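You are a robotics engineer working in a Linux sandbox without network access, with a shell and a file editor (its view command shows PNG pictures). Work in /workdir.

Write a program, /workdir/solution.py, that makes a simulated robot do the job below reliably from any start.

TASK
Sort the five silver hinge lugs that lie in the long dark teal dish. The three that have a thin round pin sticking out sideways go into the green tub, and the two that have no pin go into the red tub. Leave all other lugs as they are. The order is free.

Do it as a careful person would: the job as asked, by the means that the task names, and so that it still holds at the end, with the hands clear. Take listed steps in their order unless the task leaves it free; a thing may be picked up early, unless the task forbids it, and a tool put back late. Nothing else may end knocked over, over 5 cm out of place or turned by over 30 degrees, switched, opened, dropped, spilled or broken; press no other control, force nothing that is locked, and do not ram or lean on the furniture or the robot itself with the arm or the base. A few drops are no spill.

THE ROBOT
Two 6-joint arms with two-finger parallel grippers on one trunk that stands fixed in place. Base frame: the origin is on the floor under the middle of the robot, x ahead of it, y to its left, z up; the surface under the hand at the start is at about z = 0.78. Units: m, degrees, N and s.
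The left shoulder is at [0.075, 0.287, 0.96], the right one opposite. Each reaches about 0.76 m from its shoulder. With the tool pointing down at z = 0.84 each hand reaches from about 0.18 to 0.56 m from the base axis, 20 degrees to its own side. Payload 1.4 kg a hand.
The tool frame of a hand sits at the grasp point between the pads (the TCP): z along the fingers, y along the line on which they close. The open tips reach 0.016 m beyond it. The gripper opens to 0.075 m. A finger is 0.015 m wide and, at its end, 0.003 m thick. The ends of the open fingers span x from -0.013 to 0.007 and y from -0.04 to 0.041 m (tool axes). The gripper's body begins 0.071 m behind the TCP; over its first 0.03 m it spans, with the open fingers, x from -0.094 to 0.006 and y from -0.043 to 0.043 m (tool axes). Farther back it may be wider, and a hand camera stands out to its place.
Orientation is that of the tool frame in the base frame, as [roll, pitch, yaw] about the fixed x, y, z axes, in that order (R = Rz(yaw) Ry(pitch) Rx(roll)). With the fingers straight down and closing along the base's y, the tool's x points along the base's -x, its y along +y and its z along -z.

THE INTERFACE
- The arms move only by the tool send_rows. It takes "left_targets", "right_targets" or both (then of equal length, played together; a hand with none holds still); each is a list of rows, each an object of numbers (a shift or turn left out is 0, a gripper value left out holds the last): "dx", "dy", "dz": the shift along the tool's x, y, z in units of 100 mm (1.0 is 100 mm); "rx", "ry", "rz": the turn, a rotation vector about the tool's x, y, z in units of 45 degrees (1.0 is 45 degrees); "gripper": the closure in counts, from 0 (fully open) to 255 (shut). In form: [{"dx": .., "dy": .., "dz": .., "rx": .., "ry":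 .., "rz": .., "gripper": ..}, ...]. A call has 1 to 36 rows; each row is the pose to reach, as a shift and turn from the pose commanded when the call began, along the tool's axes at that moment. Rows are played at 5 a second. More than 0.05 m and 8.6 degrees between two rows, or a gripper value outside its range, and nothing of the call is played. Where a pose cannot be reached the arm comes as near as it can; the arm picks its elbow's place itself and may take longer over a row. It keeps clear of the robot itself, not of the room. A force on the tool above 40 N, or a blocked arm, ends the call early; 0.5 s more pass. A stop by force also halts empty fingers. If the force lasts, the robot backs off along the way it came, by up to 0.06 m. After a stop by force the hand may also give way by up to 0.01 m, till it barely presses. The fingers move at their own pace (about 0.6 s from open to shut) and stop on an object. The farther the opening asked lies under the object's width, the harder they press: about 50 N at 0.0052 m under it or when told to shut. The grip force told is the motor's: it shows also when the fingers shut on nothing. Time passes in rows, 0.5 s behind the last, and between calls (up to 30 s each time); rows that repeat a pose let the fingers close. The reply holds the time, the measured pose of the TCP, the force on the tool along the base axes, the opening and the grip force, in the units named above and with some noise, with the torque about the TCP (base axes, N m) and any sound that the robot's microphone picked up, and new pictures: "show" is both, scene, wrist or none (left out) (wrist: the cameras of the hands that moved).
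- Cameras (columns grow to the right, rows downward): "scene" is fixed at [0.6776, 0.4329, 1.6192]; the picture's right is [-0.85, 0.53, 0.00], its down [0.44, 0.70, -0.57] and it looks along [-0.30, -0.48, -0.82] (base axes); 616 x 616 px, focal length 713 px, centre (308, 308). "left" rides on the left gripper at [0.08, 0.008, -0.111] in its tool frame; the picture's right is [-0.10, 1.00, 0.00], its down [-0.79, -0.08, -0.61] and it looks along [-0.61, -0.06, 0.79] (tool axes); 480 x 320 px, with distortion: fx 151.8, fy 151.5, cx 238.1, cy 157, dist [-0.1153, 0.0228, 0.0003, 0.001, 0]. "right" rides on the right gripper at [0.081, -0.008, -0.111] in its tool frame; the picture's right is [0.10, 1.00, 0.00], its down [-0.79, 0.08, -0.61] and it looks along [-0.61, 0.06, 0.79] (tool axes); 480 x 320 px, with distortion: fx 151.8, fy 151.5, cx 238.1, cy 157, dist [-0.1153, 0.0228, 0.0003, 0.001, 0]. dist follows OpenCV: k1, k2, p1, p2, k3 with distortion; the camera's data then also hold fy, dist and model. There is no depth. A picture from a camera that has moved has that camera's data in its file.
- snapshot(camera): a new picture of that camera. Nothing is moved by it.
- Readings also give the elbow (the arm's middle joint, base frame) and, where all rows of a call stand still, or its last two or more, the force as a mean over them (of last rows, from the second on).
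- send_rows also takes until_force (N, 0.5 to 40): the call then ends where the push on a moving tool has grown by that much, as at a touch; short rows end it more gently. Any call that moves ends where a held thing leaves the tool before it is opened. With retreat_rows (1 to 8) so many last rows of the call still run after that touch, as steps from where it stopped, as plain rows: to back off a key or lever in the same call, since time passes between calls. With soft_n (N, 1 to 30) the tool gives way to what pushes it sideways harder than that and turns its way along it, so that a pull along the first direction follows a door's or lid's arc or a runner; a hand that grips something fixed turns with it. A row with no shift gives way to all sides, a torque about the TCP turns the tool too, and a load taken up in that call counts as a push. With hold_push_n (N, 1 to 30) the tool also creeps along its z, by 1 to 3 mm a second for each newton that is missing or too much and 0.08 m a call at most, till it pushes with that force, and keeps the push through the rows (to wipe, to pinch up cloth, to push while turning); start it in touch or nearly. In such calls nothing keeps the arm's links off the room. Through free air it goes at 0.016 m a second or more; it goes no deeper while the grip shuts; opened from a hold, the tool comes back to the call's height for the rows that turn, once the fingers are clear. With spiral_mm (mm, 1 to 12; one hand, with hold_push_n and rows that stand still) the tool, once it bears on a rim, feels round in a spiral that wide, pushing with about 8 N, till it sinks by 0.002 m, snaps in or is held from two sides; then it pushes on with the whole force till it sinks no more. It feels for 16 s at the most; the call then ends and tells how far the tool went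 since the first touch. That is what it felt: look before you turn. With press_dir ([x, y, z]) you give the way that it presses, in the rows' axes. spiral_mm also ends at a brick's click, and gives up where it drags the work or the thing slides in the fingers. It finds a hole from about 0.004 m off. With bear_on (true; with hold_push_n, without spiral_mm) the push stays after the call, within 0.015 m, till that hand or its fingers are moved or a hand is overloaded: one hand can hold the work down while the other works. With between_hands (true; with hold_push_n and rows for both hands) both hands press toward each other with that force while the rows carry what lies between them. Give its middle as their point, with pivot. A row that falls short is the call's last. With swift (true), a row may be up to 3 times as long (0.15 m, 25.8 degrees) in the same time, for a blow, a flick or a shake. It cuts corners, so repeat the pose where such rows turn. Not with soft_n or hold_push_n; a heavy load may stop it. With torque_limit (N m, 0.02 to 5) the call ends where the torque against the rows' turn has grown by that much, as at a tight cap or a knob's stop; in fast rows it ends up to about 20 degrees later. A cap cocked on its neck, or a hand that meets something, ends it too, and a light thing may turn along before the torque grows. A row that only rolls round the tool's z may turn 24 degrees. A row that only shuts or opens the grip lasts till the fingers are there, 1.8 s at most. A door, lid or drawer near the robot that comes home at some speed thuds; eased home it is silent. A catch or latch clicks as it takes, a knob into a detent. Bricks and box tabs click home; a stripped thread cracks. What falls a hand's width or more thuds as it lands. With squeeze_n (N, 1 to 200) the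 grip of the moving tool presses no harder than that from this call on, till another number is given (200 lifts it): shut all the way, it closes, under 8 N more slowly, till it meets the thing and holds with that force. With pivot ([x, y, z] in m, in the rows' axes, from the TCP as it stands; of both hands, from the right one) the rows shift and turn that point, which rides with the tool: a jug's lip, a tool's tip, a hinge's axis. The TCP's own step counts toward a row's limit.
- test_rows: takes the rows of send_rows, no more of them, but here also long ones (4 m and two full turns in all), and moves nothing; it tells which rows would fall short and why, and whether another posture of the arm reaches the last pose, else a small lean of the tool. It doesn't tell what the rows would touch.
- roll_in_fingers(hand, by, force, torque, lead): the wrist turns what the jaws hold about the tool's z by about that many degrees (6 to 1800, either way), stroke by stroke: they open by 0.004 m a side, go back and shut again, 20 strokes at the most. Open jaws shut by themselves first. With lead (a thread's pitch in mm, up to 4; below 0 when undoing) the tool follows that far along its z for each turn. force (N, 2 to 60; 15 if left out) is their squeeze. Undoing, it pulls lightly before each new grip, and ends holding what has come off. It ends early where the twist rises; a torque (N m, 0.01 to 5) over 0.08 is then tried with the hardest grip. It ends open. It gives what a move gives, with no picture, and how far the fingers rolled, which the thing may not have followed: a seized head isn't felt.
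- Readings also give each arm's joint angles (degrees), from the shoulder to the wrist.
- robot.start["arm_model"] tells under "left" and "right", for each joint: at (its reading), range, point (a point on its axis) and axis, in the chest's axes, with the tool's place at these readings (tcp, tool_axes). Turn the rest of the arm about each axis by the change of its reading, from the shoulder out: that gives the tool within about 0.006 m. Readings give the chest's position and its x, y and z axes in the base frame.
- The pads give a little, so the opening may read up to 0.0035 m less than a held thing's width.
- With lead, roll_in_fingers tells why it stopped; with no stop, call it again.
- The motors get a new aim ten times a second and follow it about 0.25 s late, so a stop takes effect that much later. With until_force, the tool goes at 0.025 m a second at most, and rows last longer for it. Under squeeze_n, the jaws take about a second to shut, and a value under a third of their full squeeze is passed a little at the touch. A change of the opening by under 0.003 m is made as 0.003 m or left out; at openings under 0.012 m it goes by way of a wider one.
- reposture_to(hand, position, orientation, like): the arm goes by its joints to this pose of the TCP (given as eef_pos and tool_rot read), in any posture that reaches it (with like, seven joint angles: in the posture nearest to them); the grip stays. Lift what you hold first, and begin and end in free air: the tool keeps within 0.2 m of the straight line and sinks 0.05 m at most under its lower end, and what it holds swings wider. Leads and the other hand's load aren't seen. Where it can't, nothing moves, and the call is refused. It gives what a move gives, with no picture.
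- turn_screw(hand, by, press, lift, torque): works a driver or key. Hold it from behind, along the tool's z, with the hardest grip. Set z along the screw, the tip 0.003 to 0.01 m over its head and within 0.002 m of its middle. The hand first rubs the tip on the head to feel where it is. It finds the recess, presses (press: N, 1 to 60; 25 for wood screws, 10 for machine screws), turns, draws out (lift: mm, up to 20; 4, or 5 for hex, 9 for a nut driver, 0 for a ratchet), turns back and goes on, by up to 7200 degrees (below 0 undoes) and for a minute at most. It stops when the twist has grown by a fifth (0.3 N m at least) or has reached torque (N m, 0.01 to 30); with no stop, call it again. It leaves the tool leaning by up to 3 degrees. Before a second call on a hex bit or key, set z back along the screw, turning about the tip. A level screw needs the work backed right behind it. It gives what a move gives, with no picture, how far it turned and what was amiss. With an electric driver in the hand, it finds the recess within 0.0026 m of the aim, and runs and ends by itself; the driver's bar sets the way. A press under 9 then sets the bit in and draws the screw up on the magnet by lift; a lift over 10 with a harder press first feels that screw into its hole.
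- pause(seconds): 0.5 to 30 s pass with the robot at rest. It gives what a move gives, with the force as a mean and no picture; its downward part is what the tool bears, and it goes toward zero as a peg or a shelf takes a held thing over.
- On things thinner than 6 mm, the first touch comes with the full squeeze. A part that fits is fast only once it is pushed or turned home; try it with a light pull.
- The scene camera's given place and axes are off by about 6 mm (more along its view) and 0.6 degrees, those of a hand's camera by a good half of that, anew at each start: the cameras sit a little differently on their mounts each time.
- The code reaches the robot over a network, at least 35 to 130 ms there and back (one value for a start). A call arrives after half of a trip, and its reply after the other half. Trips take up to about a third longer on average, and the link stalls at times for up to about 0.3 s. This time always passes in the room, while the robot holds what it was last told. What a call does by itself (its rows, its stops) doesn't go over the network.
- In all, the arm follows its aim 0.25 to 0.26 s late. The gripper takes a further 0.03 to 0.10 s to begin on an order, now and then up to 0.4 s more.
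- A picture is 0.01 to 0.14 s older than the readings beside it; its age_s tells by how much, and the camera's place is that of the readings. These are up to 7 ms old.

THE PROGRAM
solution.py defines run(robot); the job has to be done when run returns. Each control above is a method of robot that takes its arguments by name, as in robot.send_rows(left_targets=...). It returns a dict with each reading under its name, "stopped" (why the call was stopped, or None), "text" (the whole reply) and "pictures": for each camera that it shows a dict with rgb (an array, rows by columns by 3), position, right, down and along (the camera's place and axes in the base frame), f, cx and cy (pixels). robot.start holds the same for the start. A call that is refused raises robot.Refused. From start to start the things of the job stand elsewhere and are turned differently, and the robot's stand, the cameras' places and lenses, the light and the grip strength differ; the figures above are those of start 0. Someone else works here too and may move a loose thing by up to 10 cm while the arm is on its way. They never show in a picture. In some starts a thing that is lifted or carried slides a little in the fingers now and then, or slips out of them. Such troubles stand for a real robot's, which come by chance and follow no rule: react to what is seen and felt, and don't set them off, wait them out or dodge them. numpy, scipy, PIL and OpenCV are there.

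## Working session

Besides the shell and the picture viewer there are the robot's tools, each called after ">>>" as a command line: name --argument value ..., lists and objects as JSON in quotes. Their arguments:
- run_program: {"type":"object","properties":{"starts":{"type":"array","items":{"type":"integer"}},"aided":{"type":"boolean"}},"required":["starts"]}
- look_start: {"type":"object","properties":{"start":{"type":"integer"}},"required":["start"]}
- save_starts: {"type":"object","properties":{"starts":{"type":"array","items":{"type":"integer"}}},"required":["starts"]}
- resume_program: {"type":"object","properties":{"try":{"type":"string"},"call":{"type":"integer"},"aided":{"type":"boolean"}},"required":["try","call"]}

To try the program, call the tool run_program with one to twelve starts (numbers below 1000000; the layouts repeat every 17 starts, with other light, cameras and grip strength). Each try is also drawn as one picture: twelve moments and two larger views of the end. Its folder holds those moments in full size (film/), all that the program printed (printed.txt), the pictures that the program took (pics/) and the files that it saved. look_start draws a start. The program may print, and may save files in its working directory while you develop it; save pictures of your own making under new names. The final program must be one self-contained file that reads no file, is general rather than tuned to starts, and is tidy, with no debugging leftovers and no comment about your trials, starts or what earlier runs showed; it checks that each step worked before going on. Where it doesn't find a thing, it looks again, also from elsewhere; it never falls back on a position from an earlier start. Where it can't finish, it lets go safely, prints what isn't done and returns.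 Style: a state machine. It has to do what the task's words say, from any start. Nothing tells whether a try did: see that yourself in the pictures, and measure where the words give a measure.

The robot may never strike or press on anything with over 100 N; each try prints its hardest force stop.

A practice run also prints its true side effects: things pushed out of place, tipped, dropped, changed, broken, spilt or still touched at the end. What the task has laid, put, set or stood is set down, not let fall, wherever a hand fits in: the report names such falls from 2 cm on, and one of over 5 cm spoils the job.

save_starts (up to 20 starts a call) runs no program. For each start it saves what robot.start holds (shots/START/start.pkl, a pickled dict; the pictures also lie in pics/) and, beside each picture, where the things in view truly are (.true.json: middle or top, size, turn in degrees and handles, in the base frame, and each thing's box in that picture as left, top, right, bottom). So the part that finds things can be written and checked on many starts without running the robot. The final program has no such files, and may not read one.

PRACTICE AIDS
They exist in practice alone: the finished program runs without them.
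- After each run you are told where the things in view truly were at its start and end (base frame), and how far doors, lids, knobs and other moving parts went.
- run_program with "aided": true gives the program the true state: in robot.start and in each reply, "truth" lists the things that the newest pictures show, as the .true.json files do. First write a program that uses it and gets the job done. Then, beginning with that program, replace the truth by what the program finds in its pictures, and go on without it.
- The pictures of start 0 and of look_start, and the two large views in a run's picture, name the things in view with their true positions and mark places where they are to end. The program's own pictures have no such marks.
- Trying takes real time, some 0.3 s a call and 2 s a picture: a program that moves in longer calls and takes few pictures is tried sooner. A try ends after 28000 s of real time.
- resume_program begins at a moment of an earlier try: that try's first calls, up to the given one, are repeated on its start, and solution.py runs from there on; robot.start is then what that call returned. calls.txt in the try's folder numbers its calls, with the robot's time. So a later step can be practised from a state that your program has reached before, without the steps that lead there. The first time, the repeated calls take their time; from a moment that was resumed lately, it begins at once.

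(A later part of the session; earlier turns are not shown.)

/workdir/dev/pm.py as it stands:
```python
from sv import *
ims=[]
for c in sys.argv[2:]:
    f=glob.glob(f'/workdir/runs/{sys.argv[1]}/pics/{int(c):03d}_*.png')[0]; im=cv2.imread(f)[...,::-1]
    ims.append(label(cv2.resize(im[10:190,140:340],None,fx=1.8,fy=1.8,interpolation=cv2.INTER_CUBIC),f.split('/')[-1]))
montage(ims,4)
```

>>> run_program --starts '[106,112]'

```text
start 106: the program ran to its end; ended at 394 s after 211 calls; force stops 0; side effects: none; picture: runs/016_start106/film.png
truly, at the start (base frame, m): hinge lug middle [0.385, 0.134, 0.792], turned -90.0 degrees; good tub middle [0.55, 0.197, 0.807], turned 23.0 degrees; hinge lug middle [0.385, 0.05, 0.792], turned -90.0 degrees; hinge lug middle [0.385, -0.034, 0.792], turned -90.0 degrees; pinless hinge lug middle [0.39, 0.092, 0.792], turned -90.0 degrees; scrap tub middle [0.574, -0.033, 0.807], turned -95.0 degrees; pinless hinge lug middle [0.39, 0.008, 0.792], turned -90.0 degrees; dark teal weighing dish middle [0.39, 0.05, 0.802], turned -90.0 degrees; hinge lug middle [0.482, 0.485, 0.796], turned 138.0 degrees; hinge lug middle [0.438, 0.511, 0.808], turned 158.0 degrees; hinge lug middle [0.482, 0.487, 0.806], turned -125.0 degrees; hinge lug middle [0.462, 0.513, 0.814], turned 107.0 degrees; hinge lug middle [0.444, 0.514, 0.802], turned 34.0 degrees; hinge lug middle [0.447, 0.503, 0.781], turned -154.0 degrees; hinge lug middle [0.469, 0.501, 0.793], turned -81.0 degrees
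truly, at the end (base frame, m): hinge lug middle [0.546, 0.184, 0.792], turned -95.0 degrees; good tub middle [0.55, 0.197, 0.807], turned 23.0 degrees; hinge lug middle [0.585, 0.189, 0.792], turned -94.0 degrees; hinge lug middle [0.521, 0.19, 0.792], turned -68.0 degrees; pinless hinge lug middle [0.567, -0.051, 0.792], turned -154.0 degrees; scrap tub middle [0.574, -0.033, 0.807], turned -95.0 degrees; pinless hinge lug middle [0.578, -0.079, 0.792], turned -142.0 degrees; hinge lug middle [0.462, 0.513, 0.814], turned 107.0 degrees; hinge lug middle [0.447, 0.503, 0.781], turned -154.0 degrees; hinge lug middle [0.482, 0.487, 0.806], turned -125.0 degrees; hinge lug middle [0.482, 0.485, 0.796], turned 138.0 degrees; hinge lug middle [0.469, 0.501, 0.793], turned -81.0 degrees; hinge lug middle [0.483, 0.494, 0.785], turned -127.0 degrees; hinge lug middle [0.458, 0.515, 0.788], turned -75.0 degrees; hinge lug middle [0.496, 0.493, 0.795], turned 113.0 degrees; hinge lug middle [0.481, 0.519, 0.795], turned 115.0 degrees
truly, parts that move: count key slides from 0 (shut) to 5 (open) mm: -0 at the start, -0 to -0 on the way, -0 at the end; reset key slides from 0 (shut) to 5 (open) mm: -0 at the start, -0 to -0 on the way, -0 at the end
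Done: 3 of 3 lugs seen in the green tub.
Done: 2 of 2 lugs seen in the red tub.

start 112: the program ran to its end; ended at 341 s after 198 calls; force stops 0; side effects: none; picture: runs/016_start112/film.png
truly, at the start (base frame, m): hinge lug middle [0.335, 0.134, 0.792], turned -90.0 degrees; good tub middle [0.504, 0.219, 0.807], turned 66.0 degrees; hinge lug middle [0.335, 0.05, 0.792], turned -90.0 degrees; hinge lug middle [0.335, -0.034, 0.792], turned -90.0 degrees; pinless hinge lug middle [0.34, 0.092, 0.792], turned -90.0 degrees; scrap tub middle [0.504, -0.105, 0.807], turned -75.0 degrees; pinless hinge lug middle [0.34, 0.008, 0.792], turned -90.0 degrees; dark teal weighing dish middle [0.34, 0.05, 0.802], turned -90.0 degrees; hinge lug middle [0.432, 0.485, 0.796], turned 138.0 degrees; hinge lug middle [0.432, 0.487, 0.806], turned -125.0 degrees; hinge lug middle [0.388, 0.511, 0.808], turned 158.0 degrees; hinge lug middle [0.412, 0.513, 0.814], turned 107.0 degrees; hinge lug middle [0.394, 0.514, 0.802], turned 34.0 degrees; hinge lug middle [0.397, 0.503, 0.781], turned -154.0 degrees; hinge lug middle [0.419, 0.501, 0.793], turned -81.0 degrees; hinge lug middle [0.446, 0.493, 0.795], turned 113.0 degrees
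truly, at the end (base frame, m): hinge lug middle [0.499, 0.224, 0.792], turned -93.0 degrees; good tub middle [0.504, 0.219, 0.807], turned 66.0 degrees; hinge lug middle [0.483, 0.191, 0.792], turned -91.0 degrees; hinge lug middle [0.531, 0.234, 0.792], turned -84.0 degrees; pinless hinge lug middle [0.498, -0.104, 0.792], turned -89.0 degrees; scrap tub middle [0.504, -0.105, 0.807], turned -75.0 degrees; pinless hinge lug middle [0.514, -0.135, 0.792], turned -106.0 degrees; hinge lug middle [0.388, 0.511, 0.808], turned 158.0 degrees; hinge lug middle [0.412, 0.513, 0.814], turned 107.0 degrees; hinge lug middle [0.394, 0.514, 0.802], turned 34.0 degrees; hinge lug middle [0.432, 0.487, 0.806], turned -125.0 degrees; hinge lug middle [0.432, 0.485, 0.796], turned 138.0 degrees; hinge lug middle [0.397, 0.503, 0.781], turned -154.0 degrees; hinge lug middle [0.391, 0.537, 0.808], turned 80.0 degrees; hinge lug middle [0.419, 0.501, 0.793], turned -81.0 degrees; hinge lug middle [0.446, 0.493, 0.795], turned 113.0 degrees
truly, parts that move: count key slides from 0 (shut) to 5 (open) mm: -0 at the start, -0 to -0 on the way, -0 at the end; reset key slides from 0 (shut) to 5 (open) mm: -0 at the start, -0 to -0 on the way, -0 at the end
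Done: 3 of 3 lugs seen in the green tub.
Done: 2 of 2 lugs seen in the red tub.
```

>>> run_program --starts '[113,114,115,116,117,118,119,120,121,122,123,124]'

```text
start 113: the program ran to its end; ended at 331 s after 202 calls; force stops 0; side effects: none; picture: runs/017_start113/film.png
truly, at the start (base frame, m): hinge lug middle [0.385, 0.084, 0.792], turned -90.0 degrees; good tub middle [0.535, 0.086, 0.807], turned -175.0 degrees; hinge lug middle [0.385, 0.0, 0.792], turned -90.0 degrees; hinge lug middle [0.385, -0.084, 0.792], turned -90.0 degrees; pinless hinge lug middle [0.39, 0.042, 0.792], turned -90.0 degrees; scrap tub middle [0.555, -0.119, 0.807], turned -76.0 degrees; pinless hinge lug middle [0.39, -0.042, 0.792], turned -90.0 degrees; hinge lug middle [0.441, 0.487, 0.808], turned 80.0 degrees; hinge lug middle [0.438, 0.461, 0.808], turned 158.0 degrees; mirrored hinge lug middle [0.398, 0.534, 0.788], turned -172.0 degrees; hinge lug middle [0.444, 0.464, 0.802], turned 34.0 degrees; hinge lug middle [0.43, 0.476, 0.781], turned 114.0 degrees; dark teal weighing dish middle [0.39, 0.0, 0.802], turned -90.0 degrees; hinge lug middle [0.439, 0.518, 0.8], turned 131.0 degrees; hinge lug middle [0.429, 0.53, 0.793], turned -19.0 degrees; hinge lug middle [0.462, 0.463, 0.814], turned 107.0 degrees
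truly, at the end (base frame, m): hinge lug middle [0.524, 0.08, 0.792], turned -115.0 degrees; good tub middle [0.535, 0.086, 0.807], turned -175.0 degrees; hinge lug middle [0.56, 0.079, 0.792], turned -95.0 degrees; hinge lug middle [0.502, 0.075, 0.792], turned -88.0 degrees; pinless hinge lug middle [0.549, -0.119, 0.792], turned -91.0 degrees; scrap tub middle [0.555, -0.119, 0.807], turned -76.0 degrees; pinless hinge lug middle [0.568, -0.151, 0.792], turned -90.0 degrees; hinge lug middle [0.438, 0.461, 0.808], turned 158.0 degrees; hinge lug middle [0.444, 0.464, 0.802], turned 34.0 degrees; hinge lug middle [0.441, 0.487, 0.808], turned 80.0 degrees; hinge lug middle [0.462, 0.463, 0.814], turned 107.0 degrees; hinge lug middle [0.447, 0.453, 0.781], turned -154.0 degrees; hinge lug middle [0.43, 0.476, 0.781], turned 114.0 degrees; hinge lug middle [0.482, 0.437, 0.806], turned -125.0 degrees; hinge lug middle [0.469, 0.451, 0.793], turned -81.0 degrees; hinge lug middle [0.482, 0.435, 0.796], turned 138.0 degrees
truly, parts that move: count key slides from 0 (shut) to 5 (open) mm: -0 at the start, -0 to -0 on the way, -0 at the end; reset key slides from 0 (shut) to 5 (open) mm: -0 at the start, -0 to -0 on the way, -0 at the end
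Done: 3 of 3 lugs seen in the green tub.
Done: 2 of 2 lugs seen in the red tub.

start 114: the program ran to its end; ended at 373 s after 194 calls; force stops 0; side effects: none; picture: runs/017_start114/film.png
truly, at the start (base frame, m): hinge lug middle [0.385, 0.134, 0.792], turned -90.0 degrees; good tub middle [0.541, 0.122, 0.807], turned -178.0 degrees; hinge lug middle [0.385, 0.05, 0.792], turned -90.0 degrees; hinge lug middle [0.385, -0.034, 0.792], turned -90.0 degrees; pinless hinge lug middle [0.39, 0.092, 0.792], turned -90.0 degrees; scrap tub middle [0.541, -0.097, 0.807], turned 72.0 degrees; pinless hinge lug middle [0.39, 0.008, 0.792], turned -90.0 degrees; dark teal weighing dish middle [0.39, 0.05, 0.802], turned -90.0 degrees; hinge lug middle [0.482, 0.485, 0.796], turned 138.0 degrees; hinge lug middle [0.438, 0.511, 0.808], turned 158.0 degrees; hinge lug middle [0.482, 0.487, 0.806], turned -125.0 degrees; hinge lug middle [0.462, 0.513, 0.814], turned 107.0 degrees; hinge lug middle [0.444, 0.514, 0.802], turned 34.0 degrees; hinge lug middle [0.447, 0.503, 0.781], turned -154.0 degrees
truly, at the end (base frame, m): hinge lug middle [0.532, 0.112, 0.792], turned -91.0 degrees; good tub middle [0.541, 0.122, 0.807], turned -178.0 degrees; hinge lug middle [0.566, 0.125, 0.792], turned -70.0 degrees; hinge lug middle [0.511, 0.101, 0.792], turned -88.0 degrees; pinless hinge lug middle [0.548, -0.108, 0.792], turned -86.0 degrees; scrap tub middle [0.541, -0.097, 0.807], turned 72.0 degrees; pinless hinge lug middle [0.545, -0.073, 0.792], turned -87.0 degrees; hinge lug middle [0.462, 0.513, 0.814], turned 107.0 degrees; hinge lug middle [0.447, 0.503, 0.781], turned -154.0 degrees; hinge lug middle [0.482, 0.487, 0.806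], turned -125.0 degrees; hinge lug middle [0.482, 0.485, 0.796], turned 138.0 degrees; hinge lug middle [0.469, 0.501, 0.793], turned -81.0 degrees; hinge lug middle [0.482, 0.494, 0.785], turned -127.0 degrees; hinge lug middle [0.481, 0.519, 0.795], turned 115.0 degrees; hinge lug middle [0.496, 0.493, 0.795], turned 113.0 degrees; hinge lug middle [0.522, 0.485, 0.786], turned -73.0 degrees
truly, parts that move: count key slides from 0 (shut) to 5 (open) mm: -0 at the start, -0 to -0 on the way, -0 at the end; reset key slides from 0 (shut) to 5 (open) mm: -0 at the start, -0 to -0 on the way, -0 at the end
Done: 3 of 3 lugs seen in the green tub.
Done: 2 of 2 lugs seen in the red tub.

start 115: the program ran to its end; ended at 338 s after 201 calls; force stops 0; side effects: none; picture: runs/017_start115/film.png
truly, at the start (base frame, m): hinge lug middle [0.435, 0.034, 0.792], turned -90.0 degrees; good tub middle [0.588, 0.055, 0.807], turned 112.0 degrees; hinge lug middle [0.435, -0.05, 0.792], turned -90.0 degrees; hinge lug middle [0.435, -0.134, 0.792], turned -90.0 degrees; pinless hinge lug middle [0.44, -0.008, 0.792], turned -90.0 degrees; scrap tub middle [0.585, -0.197, 0.807], turned -172.0 degrees; pinless hinge lug middle [0.44, -0.092, 0.792], turned -90.0 degrees; dark teal weighing dish middle [0.44, -0.05, 0.802], turned -90.0 degrees; mirrored hinge lug middle [0.448, 0.484, 0.788], turned -172.0 degrees; hinge lug middle [0.491, 0.437, 0.808], turned 80.0 degrees; hinge lug middle [0.488, 0.411, 0.808], turned 158.0 degrees; hinge lug middle [0.479, 0.48, 0.793], turned -19.0 degrees; hinge lug middle [0.48, 0.426, 0.781], turned 114.0 degrees; hinge lug middle [0.475, 0.498, 0.798], turned -35.0 degrees; hinge lug middle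 [0.494, 0.414, 0.802], turned 34.0 degrees; hinge lug middle [0.489, 0.468, 0.8], turned 131.0 degrees
truly, at the end (base frame, m): hinge lug middle [0.579, 0.056, 0.792], turned -79.0 degrees; good tub middle [0.588, 0.055, 0.807], turned 112.0 degrees; hinge lug middle [0.606, 0.025, 0.792], turned 166.0 degrees; hinge lug middle [0.549, 0.088, 0.792], turned -155.0 degrees; pinless hinge lug middle [0.58, -0.208, 0.792], turned -80.0 degrees; scrap tub middle [0.585, -0.197, 0.807], turned -172.0 degrees; pinless hinge lug middle [0.615, -0.203, 0.792], turned -80.0 degrees; hinge lug middle [0.488, 0.411, 0.808], turned 158.0 degrees; hinge lug middle [0.491, 0.437, 0.808], turned 80.0 degrees; hinge lug middle [0.494, 0.414, 0.802], turned 34.0 degrees; hinge lug middle [0.48, 0.426, 0.781], turned 114.0 degrees; hinge lug middle [0.497, 0.403, 0.781], turned -154.0 degrees; hinge lug middle [0.512, 0.413, 0.814], turned 107.0 degrees; mirrored hinge lug middle [0.448, 0.484, 0.788], turned -172.0 degrees; hinge lug middle [0.519, 0.401, 0.793], turned -81.0 degrees; hinge lug middle [0.489, 0.468, 0.8], turned 131.0 degrees
truly, parts that move: count key slides from 0 (shut) to 5 (open) mm: -0 at the start, -0 to -0 on the way, -0 at the end; reset key slides from 0 (shut) to 5 (open) mm: -0 at the start, -0 to -0 on the way, -0 at the end
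Done: 3 of 3 lugs seen in the green tub.
Done: 2 of 2 lugs seen in the red tub.

start 116: the program ran to its end; ended at 387 s after 229 calls; force stops 0; side effects: none; picture: runs/017_start116/film.png
truly, at the start (base frame, m): hinge lug middle [0.385, 0.084, 0.792], turned -90.0 degrees; good tub middle [0.549, 0.118, 0.807], turned 108.0 degrees; hinge lug middle [0.385, 0.0, 0.792], turned -90.0 degrees; hinge lug middle [0.385, -0.084, 0.792], turned -90.0 degrees; pinless hinge lug middle [0.39, 0.042, 0.792], turned -90.0 degrees; scrap tub middle [0.546, -0.136, 0.807], turned -4.0 degrees; pinless hinge lug middle [0.39, -0.042, 0.792], turned -90.0 degrees; dark teal weighing dish middle [0.39, 0.0, 0.802], turned -90.0 degrees; hinge lug middle [0.438, 0.461, 0.808], turned 158.0 degrees; hinge lug middle [0.482, 0.435, 0.796], turned 138.0 degrees; hinge lug middle [0.482, 0.437, 0.806], turned -125.0 degrees; hinge lug middle [0.462, 0.463, 0.814], turned 107.0 degrees; hinge lug middle [0.444, 0.464, 0.802], turned 34.0 degrees; hinge lug middle [0.447, 0.453, 0.781], turned -154.0 degrees; hinge lug middle [0.469, 0.451, 0.793], turned -81.0 degrees; hinge lug middle [0.43, 0.477, 0.781], turned 114.0 degrees
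truly, at the end (base frame, m): hinge lug middle [0.536, 0.12, 0.792], turned -92.0 degrees; good tub middle [0.549, 0.118, 0.807], turned 108.0 degrees; hinge lug middle [0.559, 0.092, 0.792], turned -132.0 degrees; hinge lug middle [0.559, 0.148, 0.792], turned -31.0 degrees; pinless hinge lug middle [0.545, -0.069, 0.792], turned -112.0 degrees; scrap tub middle [0.553, -0.061, 0.807], turned -6.0 degrees; pinless hinge lug middle [0.521, -0.067, 0.792], turned -105.0 degrees; hinge lug middle [0.438, 0.461, 0.808], turned 158.0 degrees; hinge lug middle [0.444, 0.464, 0.802], turned 34.0 degrees; hinge lug middle [0.462, 0.463, 0.814], turned 107.0 degrees; hinge lug middle [0.44, 0.487, 0.808], turned 80.0 degrees; hinge lug middle [0.447, 0.453, 0.781], turned -154.0 degrees; hinge lug middle [0.43, 0.477, 0.781], turned 114.0 degrees; hinge lug middle [0.482, 0.437, 0.806], turned -125.0 degrees; hinge lug middle [0.482, 0.435, 0.796], turned 138.0 degrees; hinge lug middle [0.469, 0.451, 0.793], turned -81.0 degrees
truly, parts that move: count key slides from 0 (shut) to 5 (open) mm: -0 at the start, -0 to -0 on the way, -0 at the end; reset key slides from 0 (shut) to 5 (open) mm: -0 at the start, -0 to -0 on the way, -0 at the end
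CARRY: the red tub is no longer where it was
Done: 3 of 3 lugs seen in the green tub.
Done: 2 of 2 lugs seen in the red tub.

start 117: the program ran to its end; ended at 471 s after 269 calls; force stops 0; side effects: none; picture: runs/017_start117/film.png
truly, at the start (base frame, m): hinge lug middle [0.385, 0.084, 0.792], turned -90.0 degrees; good tub middle [0.549, 0.174, 0.807], turned -110.0 degrees; hinge lug middle [0.385, 0.0, 0.792], turned -90.0 degrees; hinge lug middle [0.385, -0.084, 0.792], turned -90.0 degrees; pinless hinge lug middle [0.39, 0.042, 0.792], turned -90.0 degrees; scrap tub middle [0.551, -0.13, 0.807], turned -106.0 degrees; pinless hinge lug middle [0.39, -0.042, 0.792], turned -90.0 degrees; dark teal weighing dish middle [0.39, 0.0, 0.802], turned -90.0 degrees; hinge lug middle [0.441, 0.487, 0.808], turned 80.0 degrees; mirrored hinge lug middle [0.398, 0.534, 0.788], turned -172.0 degrees; hinge lug middle [0.438, 0.461, 0.808], turned 158.0 degrees; hinge lug middle [0.444, 0.464, 0.802], turned 34.0 degrees; hinge lug middle [0.43, 0.476, 0.781], turned 114.0 degrees; hinge lug middle [0.439, 0.518, 0.8], turned 131.0 degrees; hinge lug middle [0.429, 0.53, 0.793], turned -19.0 degrees; hinge lug middle [0.445, 0.488, 0.796], turned -36.0 degrees
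truly, at the end (base frame, m): hinge lug middle [0.552, 0.162, 0.792], turned -93.0 degrees; good tub middle [0.549, 0.174, 0.807], turned -110.0 degrees; hinge lug middle [0.547, 0.201, 0.792], turned -107.0 degrees; hinge lug middle [0.523, 0.16, 0.792], turned -107.0 degrees; pinless hinge lug middle [0.546, -0.13, 0.789], turned 9.0 degrees; scrap tub middle [0.551, -0.13, 0.807], turned -106.0 degrees; pinless hinge lug middle [0.566, -0.108, 0.792], turned -71.0 degrees; hinge lug middle [0.438, 0.461, 0.808], turned 158.0 degrees; hinge lug middle [0.462, 0.463, 0.814], turned 107.0 degrees; hinge lug middle [0.441, 0.487, 0.808], turned 80.0 degrees; hinge lug middle [0.447, 0.453, 0.781], turned -154.0 degrees; hinge lug middle [0.482, 0.437, 0.806], turned -125.0 degrees; hinge lug middle [0.43, 0.476, 0.781], turned 114.0 degrees; hinge lug middle [0.482, 0.435, 0.796], turned 138.0 degrees; hinge lug middle [0.469, 0.451, 0.793], turned -81.0 degrees; hinge lug middle [0.445, 0.488, 0.796], turned -36.0 degrees
truly, parts that move: count key slides from 0 (shut) to 5 (open) mm: -0 at the start, -0 to -0 on the way, -0 at the end; reset key slides from 0 (shut) to 5 (open) mm: -0 at the start, -0 to -0 on the way, -0 at the end; seven key slides from 0 (shut) to 2 (open) mm: -0 at the start, -0 to -0 on the way, -0 at the end
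CARRY: stopped in row 6 (right hand): the held thing left the tool; the commanded pose is now the measured one
Done: 3 of 3 lugs seen in the green tub.
Done: 2 of 2 lugs seen in the red tub.

start 118: the program ran to its end; ended at 359 s after 201 calls; force stops 0; side effects: none; picture: runs/017_start118/film.png
truly, at the start (base frame, m): hinge lug middle [0.385, 0.084, 0.792], turned -90.0 degrees; good tub middle [0.556, 0.126, 0.807], turned 70.0 degrees; hinge lug middle [0.385, 0.0, 0.792], turned -90.0 degrees; hinge lug middle [0.385, -0.084, 0.792], turned -90.0 degrees; pinless hinge lug middle [0.39, 0.042, 0.792], turned -90.0 degrees; scrap tub middle [0.516, -0.162, 0.807], turned 93.0 degrees; pinless hinge lug middle [0.39, -0.042, 0.792], turned -90.0 degrees; dark teal weighing dish middle [0.39, 0.0, 0.802], turned -90.0 degrees; hinge lug middle [0.438, 0.461, 0.808], turned 158.0 degrees; hinge lug middle [0.482, 0.435, 0.796], turned 138.0 degrees; hinge lug middle [0.482, 0.437, 0.806], turned -125.0 degrees; hinge lug middle [0.462, 0.463, 0.814], turned 107.0 degrees; hinge lug middle [0.444, 0.464, 0.802], turned 34.0 degrees; hinge lug middle [0.447, 0.453, 0.781], turned -154.0 degrees; hinge lug middle [0.469, 0.451, 0.793], turned -81.0 degrees; hinge lug middle [0.441, 0.487, 0.808], turned 80.0 degrees
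truly, at the end (base frame, m): hinge lug middle [0.545, 0.121, 0.792], turned -93.0 degrees; good tub middle [0.556, 0.126, 0.807], turned 70.0 degrees; hinge lug middle [0.565, 0.15, 0.792], turned -91.0 degrees; hinge lug middle [0.556, 0.081, 0.792], turned -148.0 degrees; pinless hinge lug middle [0.51, -0.162, 0.792], turned -89.0 degrees; scrap tub middle [0.516, -0.162, 0.807], turned 93.0 degrees; pinless hinge lug middle [0.521, -0.195, 0.792], turned -134.0 degrees; hinge lug middle [0.438, 0.461, 0.808], turned 158.0 degrees; hinge lug middle [0.444, 0.464, 0.802], turned 34.0 degrees; hinge lug middle [0.462, 0.463, 0.814], turned 107.0 degrees; hinge lug middle [0.447, 0.453, 0.781], turned -154.0 degrees; hinge lug middle [0.43, 0.476, 0.781], turned 114.0 degrees; hinge lug middle [0.482, 0.437, 0.806], turned -125.0 degrees; hinge lug middle [0.482, 0.435, 0.796], turned 138.0 degrees; hinge lug middle [0.469, 0.451, 0.793], turned -81.0 degrees; hinge lug middle [0.496, 0.443, 0.795], turned 113.0 degrees
truly, parts that move: count key slides from 0 (shut) to 5 (open) mm: -0 at the start, -0 to -0 on the way, -0 at the end; reset key slides from 0 (shut) to 5 (open) mm: -0 at the start, -0 to -0 on the way, -0 at the end
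Done: 3 of 3 lugs seen in the green tub.
Done: 2 of 2 lugs seen in the red tub.

start 119: the program ran to its end; ended at 339 s after 203 calls; force stops 0; side effects: none; picture: runs/017_start119/film.png
truly, at the start (base frame, m): hinge lug middle [0.385, 0.084, 0.792], turned -90.0 degrees; good tub middle [0.563, 0.168, 0.807], turned 178.0 degrees; hinge lug middle [0.385, 0.0, 0.792], turned -90.0 degrees; hinge lug middle [0.385, -0.084, 0.792], turned -90.0 degrees; pinless hinge lug middle [0.39, 0.042, 0.792], turned -90.0 degrees; scrap tub middle [0.581, -0.136, 0.807], turned -103.0 degrees; pinless hinge lug middle [0.39, -0.042, 0.792], turned -90.0 degrees; dark teal weighing dish middle [0.39, 0.0, 0.802], turned -90.0 degrees; hinge lug middle [0.441, 0.487, 0.808], turned 80.0 degrees; hinge lug middle [0.438, 0.461, 0.808], turned 158.0 degrees; mirrored hinge lug middle [0.398, 0.534, 0.788], turned -172.0 degrees; hinge lug middle [0.444, 0.464, 0.802], turned 34.0 degrees; hinge lug middle [0.43, 0.476, 0.781], turned 114.0 degrees; hinge lug middle [0.439, 0.518, 0.8], turned 131.0 degrees; hinge lug middle [0.429, 0.53, 0.793], turned -19.0 degrees; hinge lug middle [0.462, 0.463, 0.814], turned 107.0 degrees
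truly, at the end (base frame, m): hinge lug middle [0.555, 0.162, 0.792], turned -90.0 degrees; good tub middle [0.563, 0.168, 0.807], turned 178.0 degrees; hinge lug middle [0.591, 0.154, 0.792], turned -90.0 degrees; hinge lug middle [0.532, 0.16, 0.792], turned -86.0 degrees; pinless hinge lug middle [0.574, -0.167, 0.792], turned -90.0 degrees; scrap tub middle [0.581, -0.136, 0.807], turned -103.0 degrees; pinless hinge lug middle [0.594, -0.123, 0.792], turned -74.0 degrees; hinge lug middle [0.438, 0.461, 0.808], turned 158.0 degrees; hinge lug middle [0.444, 0.464, 0.802], turned 34.0 degrees; hinge lug middle [0.441, 0.487, 0.808], turned 80.0 degrees; hinge lug middle [0.462, 0.463, 0.814], turned 107.0 degrees; hinge lug middle [0.447, 0.453, 0.781], turned -154.0 degrees; hinge lug middle [0.43, 0.476, 0.781], turned 114.0 degrees; hinge lug middle [0.482, 0.437, 0.806], turned -125.0 degrees; hinge lug middle [0.469, 0.451, 0.793], turned -81.0 degrees; hinge lug middle [0.445, 0.488, 0.796], turned -36.0 degrees
truly, parts that move: count key slides from 0 (shut) to 5 (open) mm: -0 at the start, -0 to -0 on the way, -0 at the end; reset key slides from 0 (shut) to 5 (open) mm: -0 at the start, -0 to -0 on the way, -0 at the end
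Done: 3 of 3 lugs seen in the green tub.
Done: 2 of 2 lugs seen in the red tub.

start 120: the program ran to its end; ended at 348 s after 207 calls; force stops 0; side effects: none; picture: runs/017_start120/film.png
truly, at the start (base frame, m): hinge lug middle [0.385, 0.084, 0.792], turned -90.0 degrees; good tub middle [0.538, 0.099, 0.807], turned -173.0 degrees; hinge lug middle [0.385, 0.0, 0.792], turned -90.0 degrees; hinge lug middle [0.385, -0.084, 0.792], turned -90.0 degrees; pinless hinge lug middle [0.39, 0.042, 0.792], turned -90.0 degrees; scrap tub middle [0.563, -0.151, 0.807], turned -96.0 degrees; pinless hinge lug middle [0.39, -0.042, 0.792], turned -90.0 degrees; dark teal weighing dish middle [0.39, 0.0, 0.802], turned -90.0 degrees; hinge lug middle [0.438, 0.461, 0.808], turned 158.0 degrees
truly, at the end (base frame, m): hinge lug middle [0.529, 0.09, 0.792], turned -93.0 degrees; good tub middle [0.538, 0.099, 0.807], turned -173.0 degrees; hinge lug middle [0.564, 0.093, 0.792], turned -92.0 degrees; hinge lug middle [0.508, 0.087, 0.792], turned -74.0 degrees; pinless hinge lug middle [0.552, -0.158, 0.792], turned -167.0 degrees; scrap tub middle [0.563, -0.151, 0.807], turned -96.0 degrees; pinless hinge lug middle [0.574, -0.126, 0.792], turned -91.0 degrees; hinge lug middle [0.438, 0.461, 0.808], turned 158.0 degrees; hinge lug middle [0.444, 0.464, 0.802], turned 34.0 degrees; hinge lug middle [0.441, 0.487, 0.808], turned 80.0 degrees; hinge lug middle [0.462, 0.463, 0.814], turned 107.0 degrees; hinge lug middle [0.447, 0.453, 0.781], turned -154.0 degrees; hinge lug middle [0.43, 0.476, 0.781], turned 114.0 degrees; hinge lug middle [0.482, 0.437, 0.806], turned -125.0 degrees; hinge lug middle [0.469, 0.451, 0.793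], turned -81.0 degrees; hinge lug middle [0.482, 0.435, 0.796], turned 138.0 degrees
truly, parts that move: count key slides from 0 (shut) to 5 (open) mm: -0 at the start, -0 to -0 on the way, -0 at the end; reset key slides from 0 (shut) to 5 (open) mm: -0 at the start, -0 to -0 on the way, -0 at the end
Done: 3 of 3 lugs seen in the green tub.
Done: 2 of 2 lugs seen in the red tub.

start 121: the program ran to its end; ended at 444 s after 215 calls; force stops 0; side effects: none; picture: runs/017_start121/film.png
truly, at the start (base frame, m): hinge lug middle [0.435, 0.084, 0.792], turned -90.0 degrees; good tub middle [0.6, 0.132, 0.807], turned -178.0 degrees; hinge lug middle [0.435, 0.0, 0.792], turned -90.0 degrees; hinge lug middle [0.435, -0.084, 0.792], turned -90.0 degrees; pinless hinge lug middle [0.44, 0.042, 0.792], turned -90.0 degrees; scrap tub middle [0.614, -0.058, 0.807], turned -78.0 degrees; pinless hinge lug middle [0.44, -0.042, 0.792], turned -90.0 degrees; dark teal weighing dish middle [0.44, 0.0, 0.802], turned -90.0 degrees; hinge lug middle [0.488, 0.461, 0.808], turned 158.0 degrees; hinge lug middle [0.494, 0.464, 0.802], turned 34.0 degrees; hinge lug middle [0.497, 0.453, 0.781], turned -154.0 degrees; hinge lug middle [0.512, 0.463, 0.814], turned 107.0 degrees; hinge lug middle [0.532, 0.435, 0.796], turned 138.0 degrees; hinge lug middle [0.532, 0.437, 0.806], turned -125.0 degrees; hinge lug middle [0.48, 0.477, 0.781], turned 114.0 degrees; hinge lug middle [0.49, 0.487, 0.808], turned 80.0 degrees
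truly, at the end (base frame, m): hinge lug middle [0.565, 0.133, 0.792], turned -89.0 degrees; good tub middle [0.6, 0.132, 0.807], turned -178.0 degrees; hinge lug middle [0.602, 0.135, 0.792], turned -91.0 degrees; hinge lug middle [0.577, 0.114, 0.792], turned -148.0 degrees; pinless hinge lug middle [0.616, -0.078, 0.792], turned -84.0 degrees; scrap tub middle [0.614, -0.058, 0.807], turned -78.0 degrees; pinless hinge lug middle [0.63, -0.026, 0.792], turned 15.0 degrees; hinge lug middle [0.488, 0.461, 0.808], turned 158.0 degrees; hinge lug middle [0.494, 0.464, 0.802], turned 34.0 degrees; hinge lug middle [0.49, 0.487, 0.808], turned 80.0 degrees; hinge lug middle [0.48, 0.477, 0.781], turned 114.0 degrees; hinge lug middle [0.497, 0.453, 0.781], turned -154.0 degrees; hinge lug middle [0.512, 0.463, 0.814], turned 107.0 degrees; hinge lug middle [0.532, 0.437, 0.806], turned -125.0 degrees; hinge lug middle [0.519, 0.451, 0.793], turned -81.0 degrees; hinge lug middle [0.532, 0.435, 0.796], turned 138.0 degrees
truly, parts that move: count key slides from 0 (shut) to 5 (open) mm: -0 at the start, -0 to -0 on the way, -0 at the end; reset key slides from 0 (shut) to 5 (open) mm: -0 at the start, -0 to -0 on the way, -0 at the end
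Done: 3 of 3 lugs seen in the green tub.
Done: 2 of 2 lugs seen in the red tub.

start 122: the program ran to its end; ended at 364 s after 204 calls; force stops 0; side effects: none; picture: runs/017_start122/film.png
truly, at the start (base frame, m): hinge lug middle [0.385, 0.084, 0.792], turned -90.0 degrees; good tub middle [0.544, 0.143, 0.807], turned -69.0 degrees; hinge lug middle [0.385, 0.0, 0.792], turned -90.0 degrees; hinge lug middle [0.385, -0.084, 0.792], turned -90.0 degrees; pinless hinge lug middle [0.39, 0.042, 0.792], turned -90.0 degrees; scrap tub middle [0.565, -0.168, 0.807], turned -93.0 degrees; pinless hinge lug middle [0.39, -0.042, 0.792], turned -90.0 degrees; hinge lug middle [0.441, 0.487, 0.808], turned 80.0 degrees; hinge lug middle [0.438, 0.461, 0.808], turned 158.0 degrees; mirrored hinge lug middle [0.398, 0.534, 0.788], turned -172.0 degrees; hinge lug middle [0.444, 0.464, 0.802], turned 34.0 degrees; hinge lug middle [0.43, 0.476, 0.781], turned 114.0 degrees; dark teal weighing dish middle [0.39, 0.0, 0.802], turned -90.0 degrees; hinge lug middle [0.462, 0.463, 0.814], turned 107.0 degrees; hinge lug middle [0.439, 0.518, 0.8], turned 131.0 degrees; hinge lug middle [0.462, 0.495, 0.803], turned 97.0 degrees
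truly, at the end (base frame, m): hinge lug middle [0.534, 0.144, 0.792], turned -92.0 degrees; good tub middle [0.544, 0.143, 0.807], turned -69.0 degrees; hinge lug middle [0.555, 0.117, 0.792], turned -127.0 degrees; hinge lug middle [0.532, 0.175, 0.792], turned -165.0 degrees; pinless hinge lug middle [0.573, -0.178, 0.792], turned -89.0 degrees; scrap tub middle [0.565, -0.168, 0.807], turned -93.0 degrees; pinless hinge lug middle [0.559, -0.142, 0.792], turned -89.0 degrees; hinge lug middle [0.438, 0.461, 0.808], turned 158.0 degrees; hinge lug middle [0.444, 0.464, 0.802], turned 34.0 degrees; hinge lug middle [0.462, 0.463, 0.814], turned 107.0 degrees; hinge lug middle [0.447, 0.453, 0.781], turned -154.0 degrees; hinge lug middle [0.43, 0.476, 0.781], turned 114.0 degrees; hinge lug middle [0.482, 0.437, 0.806], turned -125.0 degrees; hinge lug middle [0.482, 0.435, 0.796], turned 138.0 degrees; hinge lug middle [0.469, 0.451, 0.793], turned -81.0 degrees; hinge lug middle [0.483, 0.444, 0.785], turned -127.0 degrees
truly, parts that move: count key slides from 0 (shut) to 5 (open) mm: -0 at the start, -0 to -0 on the way, -0 at the end; reset key slides from 0 (shut) to 5 (open) mm: -0 at the start, -0 to -0 on the way, -0 at the end
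Done: 3 of 3 lugs seen in the green tub.
Done: 2 of 2 lugs seen in the red tub.

start 123: the program ran to its end; ended at 346 s after 209 calls; force stops 0; side effects: none; picture: runs/017_start123/film.png
truly, at the start (base frame, m): hinge lug middle [0.385, 0.134, 0.792], turned -90.0 degrees; good tub middle [0.55, 0.197, 0.807], turned 23.0 degrees; hinge lug middle [0.385, 0.05, 0.792], turned -90.0 degrees; hinge lug middle [0.385, -0.034, 0.792], turned -90.0 degrees; pinless hinge lug middle [0.39, 0.092, 0.792], turned -90.0 degrees; scrap tub middle [0.574, -0.033, 0.807], turned -95.0 degrees; pinless hinge lug middle [0.39, 0.008, 0.792], turned -90.0 degrees; dark teal weighing dish middle [0.39, 0.05, 0.802], turned -90.0 degrees; reset key middle [0.698, -0.098, 0.826], slid to -0.0 (shut 0.0, open 0.005); count key middle [0.698, -0.066, 0.826], slid to -0.0 (shut 0.0, open 0.005); tub tally counter middle [0.71, -0.08, 0.801], turned -90.0 degrees; hinge lug middle [0.438, 0.511, 0.808], turned 158.0 degrees; hinge lug middle [0.482, 0.485, 0.796], turned 138.0 degrees; hinge lug middle [0.482, 0.487, 0.806], turned -125.0 degrees; hinge lug middle [0.462, 0.513, 0.814], turned 107.0 degrees; hinge lug middle [0.444, 0.514, 0.802], turned 34.0 degrees
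truly, at the end (base frame, m): hinge lug middle [0.543, 0.186, 0.792], turned -92.0 degrees; good tub middle [0.55, 0.197, 0.807], turned 23.0 degrees; hinge lug middle [0.576, 0.21, 0.792], turned -61.0 degrees; hinge lug middle [0.519, 0.187, 0.792], turned -61.0 degrees; pinless hinge lug middle [0.57, -0.063, 0.792], turned -87.0 degrees; scrap tub middle [0.574, -0.033, 0.807], turned -95.0 degrees; pinless hinge lug middle [0.555, -0.065, 0.792], turned -87.0 degrees; hinge lug middle [0.438, 0.511, 0.808], turned 158.0 degrees; hinge lug middle [0.444, 0.514, 0.802], turned 34.0 degrees; hinge lug middle [0.462, 0.513, 0.814], turned 107.0 degrees; hinge lug middle [0.447, 0.503, 0.781], turned -154.0 degrees; hinge lug middle [0.482, 0.487, 0.806], turned -125.0 degrees; hinge lug middle [0.482, 0.485, 0.796], turned 138.0 degrees; hinge lug middle [0.44, 0.537, 0.808], turned 80.0 degrees; hinge lug middle [0.469, 0.501, 0.793], turned -81.0 degrees; hinge lug middle [0.482, 0.494, 0.785], turned -127.0 degrees
truly, parts that move: reset key slides from 0 (shut) to 5 (open) mm: -0 at the start, -0 to -0 on the way, -0 at the end; count key slides from 0 (shut) to 5 (open) mm: -0 at the start, -0 to -0 on the way, -0 at the end
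Done: 3 of 3 lugs seen in the green tub.
Done: 2 of 2 lugs seen in the red tub.

start 124: the program ran to its end; ended at 331 s after 204 calls; force stops 0; side effects: none; picture: runs/017_start124/film.png
truly, at the start (base frame, m): hinge lug middle [0.435, 0.134, 0.792], turned -90.0 degrees; good tub middle [0.598, 0.245, 0.807], turned -169.0 degrees; hinge lug middle [0.435, 0.05, 0.792], turned -90.0 degrees; hinge lug middle [0.435, -0.034, 0.792], turned -90.0 degrees; pinless hinge lug middle [0.44, 0.092, 0.792], turned -90.0 degrees; scrap tub middle [0.61, -0.1, 0.807], turned 16.0 degrees; pinless hinge lug middle [0.44, 0.008, 0.792], turned -90.0 degrees; dark teal weighing dish middle [0.44, 0.05, 0.802], turned -90.0 degrees; hinge lug middle [0.491, 0.537, 0.808], turned 80.0 degrees; mirrored hinge lug middle [0.448, 0.584, 0.788], turned -172.0 degrees; hinge lug middle [0.488, 0.511, 0.808], turned 158.0 degrees; hinge lug middle [0.48, 0.526, 0.781], turned 114.0 degrees; hinge lug middle [0.494, 0.514, 0.802], turned 34.0 degrees; hinge lug middle [0.495, 0.538, 0.796], turned -36.0 degrees; hinge lug middle [0.479, 0.58, 0.793], turned -19.0 degrees; hinge lug middle [0.489, 0.568, 0.8], turned 131.0 degrees
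truly, at the end (base frame, m): hinge lug middle [0.569, 0.231, 0.792], turned -94.0 degrees; good tub middle [0.598, 0.245, 0.807], turned -169.0 degrees; hinge lug middle [0.604, 0.238, 0.792], turned -96.0 degrees; hinge lug middle [0.638, 0.257, 0.792], turned -76.0 degrees; pinless hinge lug middle [0.584, -0.116, 0.792], turned -71.0 degrees; scrap tub middle [0.61, -0.1, 0.807], turned 16.0 degrees; pinless hinge lug middle [0.607, -0.113, 0.792], turned -70.0 degrees; hinge lug middle [0.488, 0.511, 0.808], turned 158.0 degrees; hinge lug middle [0.494, 0.514, 0.802], turned 34.0 degrees; hinge lug middle [0.497, 0.503, 0.781], turned -154.0 degrees; hinge lug middle [0.512, 0.513, 0.814], turned 107.0 degrees; hinge lug middle [0.491, 0.537, 0.808], turned 80.0 degrees; hinge lug middle [0.48, 0.526, 0.781], turned 114.0 degrees; hinge lug middle [0.532, 0.487, 0.806], turned -125.0 degrees; hinge lug middle [0.532, 0.485, 0.796], turned 138.0 degrees; hinge lug middle [0.519, 0.501, 0.793], turned -81.0 degrees
truly, parts that move: count key slides from 0 (shut) to 5 (open) mm: -0 at the start, -0 to -0 on the way, -0 at the end; reset key slides from 0 (shut) to 5 (open) mm: -0 at the start, -0 to -0 on the way, -0 at the end
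Done: 3 of 3 lugs seen in the green tub.
Done: 2 of 2 lugs seen in the red tub.
```

```bash
cd /workdir && grep -n -i "left the tool\|stopped" runs/017_start117/calls.txt | head; head -5 runs/017_start117/calls.txt; ls runs/017_start117/pics | grep png | tr '\n' ' '; echo; ls runs/017_start116/pics | grep png | tr '\n' ' '
```

```text
1 1.0 s send_rows
2 2.0 s send_rows
3 2.1 s snapshot
4 4.2 s send_rows
5 7.0 s send_rows
000_left.png 000_right.png 000_scene.png 003_scene.png 009_right.png 010_right.png 013_right.png 017_left.png 018_left.png 021_left.png 024_left.png 028_left.png 039_left.png 043_left.png 056_left.png 058_left.png 061_left.png 063_left.png 067_right.png 072_right.png 090_scene.png 096_left.png 098_left.png 101_left.png 105_right.png 107_right.png 109_right.png 111_right.png 114_right.png 116_right.png 119_right.png 121_right.png 123_right.png 127_left.png 131_left.png 145_left.png 148_left.png 157_left.png 159_left.png 161_left.png 165_right.png 167_right.png 169_right.png 172_right.png 176_right.png 188_right.png 191_right.png 199_right.png 202_right.png 204_right.png 206_right.png 209_right.png 211_right.png 213_right.png 217_right.png 226_right.png 229_right.png 238_right.png 240_right.png 242_right.png 245_right.png 247_right.png 249_right.png 252_left.png 257_left.png 267_left.png 270_left.png 280_left.png 282_left.png 284_left.png 287_left.png 289_left.png 291_left.png 295_right.png 297_right.png 299_right.png 301_right.png 303_right.png 305_right.png 
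000_left.png 000_right.png 000_scene.png 003_scene.png 010_right.png 011_right.png 013_right.png 017_left.png 018_left.png 021_left.png 024_left.png 028_left.png 039_left.png 043_left.png 053_left.png 056_left.png 059_left.png 061_left.png 065_right.png 070_right.png 081_right.png 082_scene.png 083_right.png 085_right.png 089_right.png 102_right.png 104_right.png 106_right.png 110_left.png 112_left.png 114_left.png 117_left.png 121_left.png 131_left.png 134_left.png 147_left.png 149_left.png 151_left.png 155_right.png 157_right.png 159_right.png 162_right.png 166_right.png 176_right.png 179_right.png 190_right.png 192_right.png 194_right.png 197_right.png 199_right.png 201_right.png 205_left.png 209_left.png 221_left.png 224_left.png 235_left.png 238_left.png 240_left.png 243_left.png 245_left.png 247_left.png 251_right.png 253_right.png 255_right.png 257_right.png 259_right.png 261_right.png 
```

View /workdir/runs/017_start117/film.png

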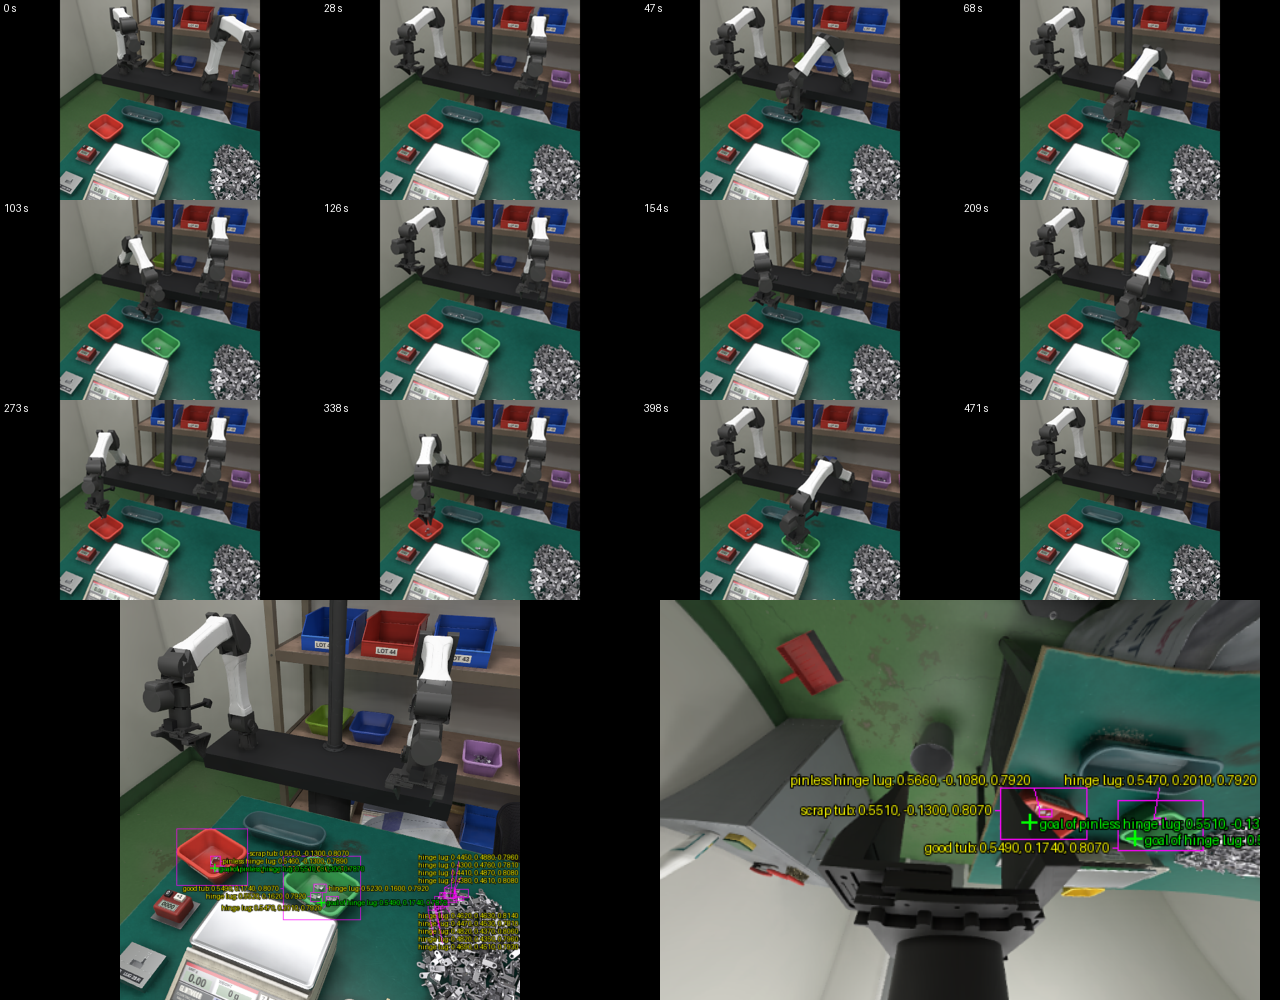

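```bash
cd /workdir/dev && python3 pm.py 017_start117 72 105 109 111 119 121 206 209 213 217 226 229 238 289 299 303 && cp z.png z2.png && python3 - <<'E'
import cv2,numpy as np
r='/workdir/runs/017_start116/pics/'
a=[cv2.resize(cv2.imread(r+n),(480,480)) for n in('003_scene.png','082_scene.png')]
b=[cv2.imread(r+n) for n in('065_right.png','070_right.png','081_right.png')]
cv2.imwrite('z.png',np.vstack([np.hstack(a+[a[0]*0]),np.hstack(b)]))
E
```

```text
(no output)
```

View /workdir/dev/z2.png

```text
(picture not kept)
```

View /workdir/dev/z.png

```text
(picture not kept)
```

```bash
cd /workdir && cmp solution.py dev/final_v2.py && echo "same as tried" && awk 'length>110' solution.py | wc -l && grep -n -i -E "truth|open\(|pickle|imwrite|imread|np\.(save|load)|debug|todo|harness|layout|start [0-9]|trial|earlier" solution.py; grep -n "print(" solution.py; grep -n -E "^(import|from) " solution.py; tail -4 solution.py; cat runs/01[67]_start*/printed.txt | sort | uniq -c
```

```text
same as tried
0
319:            def shifts(trial):
320:                moved = from_frame(nudged(guess, trial, pivot), points[visible])
538:            trial = misfit(step - change)
539:            if trial @ trial > rest @ rest - 0.1:
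541:            step, rest = step - change, trial
872:        trials = grid(*[np.arange(-10, 11) * MM] * 3)
873:        pixels = view.project(points - trials[:, None])
875:        step = np.append(trials[np.clip(contrast, 0, 0.3).sum(1).argmax()], np.zeros(3))
881:            def shifts(trial):
882:                return ((view.project(points, nudged(self.mount, trial)) - pixels) * across).sum(1)
1139:                print(f"{state.name}: {setback}")
1294:            print(f"{verdict}: {right} of {wanted} lugs seen in the {tub.name}.")
1298:                print(f"NOT DONE: a lug for the {self.tub_for(lug).name} was last seen {place}.")
9:import copy
10:import enum
11:import functools
12:import itertools
13:from dataclasses import dataclass, replace
15:import cv2
16:import numpy as np
17:from scipy import ndimage
18:from scipy.spatial import ConvexHull, cKDTree
19:from scipy.spatial.transform import Rotation, Slerp


def run(robot):
    Sorter(robot).run()
      1 CARRY: stopped in row 6 (right hand): the held thing left the tool; the commanded pose is now the measured one
      1 CARRY: the red tub is no longer where it was
     14 Done: 2 of 2 lugs seen in the red tub.
     14 Done: 3 of 3 lugs seen in the green tub.
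```

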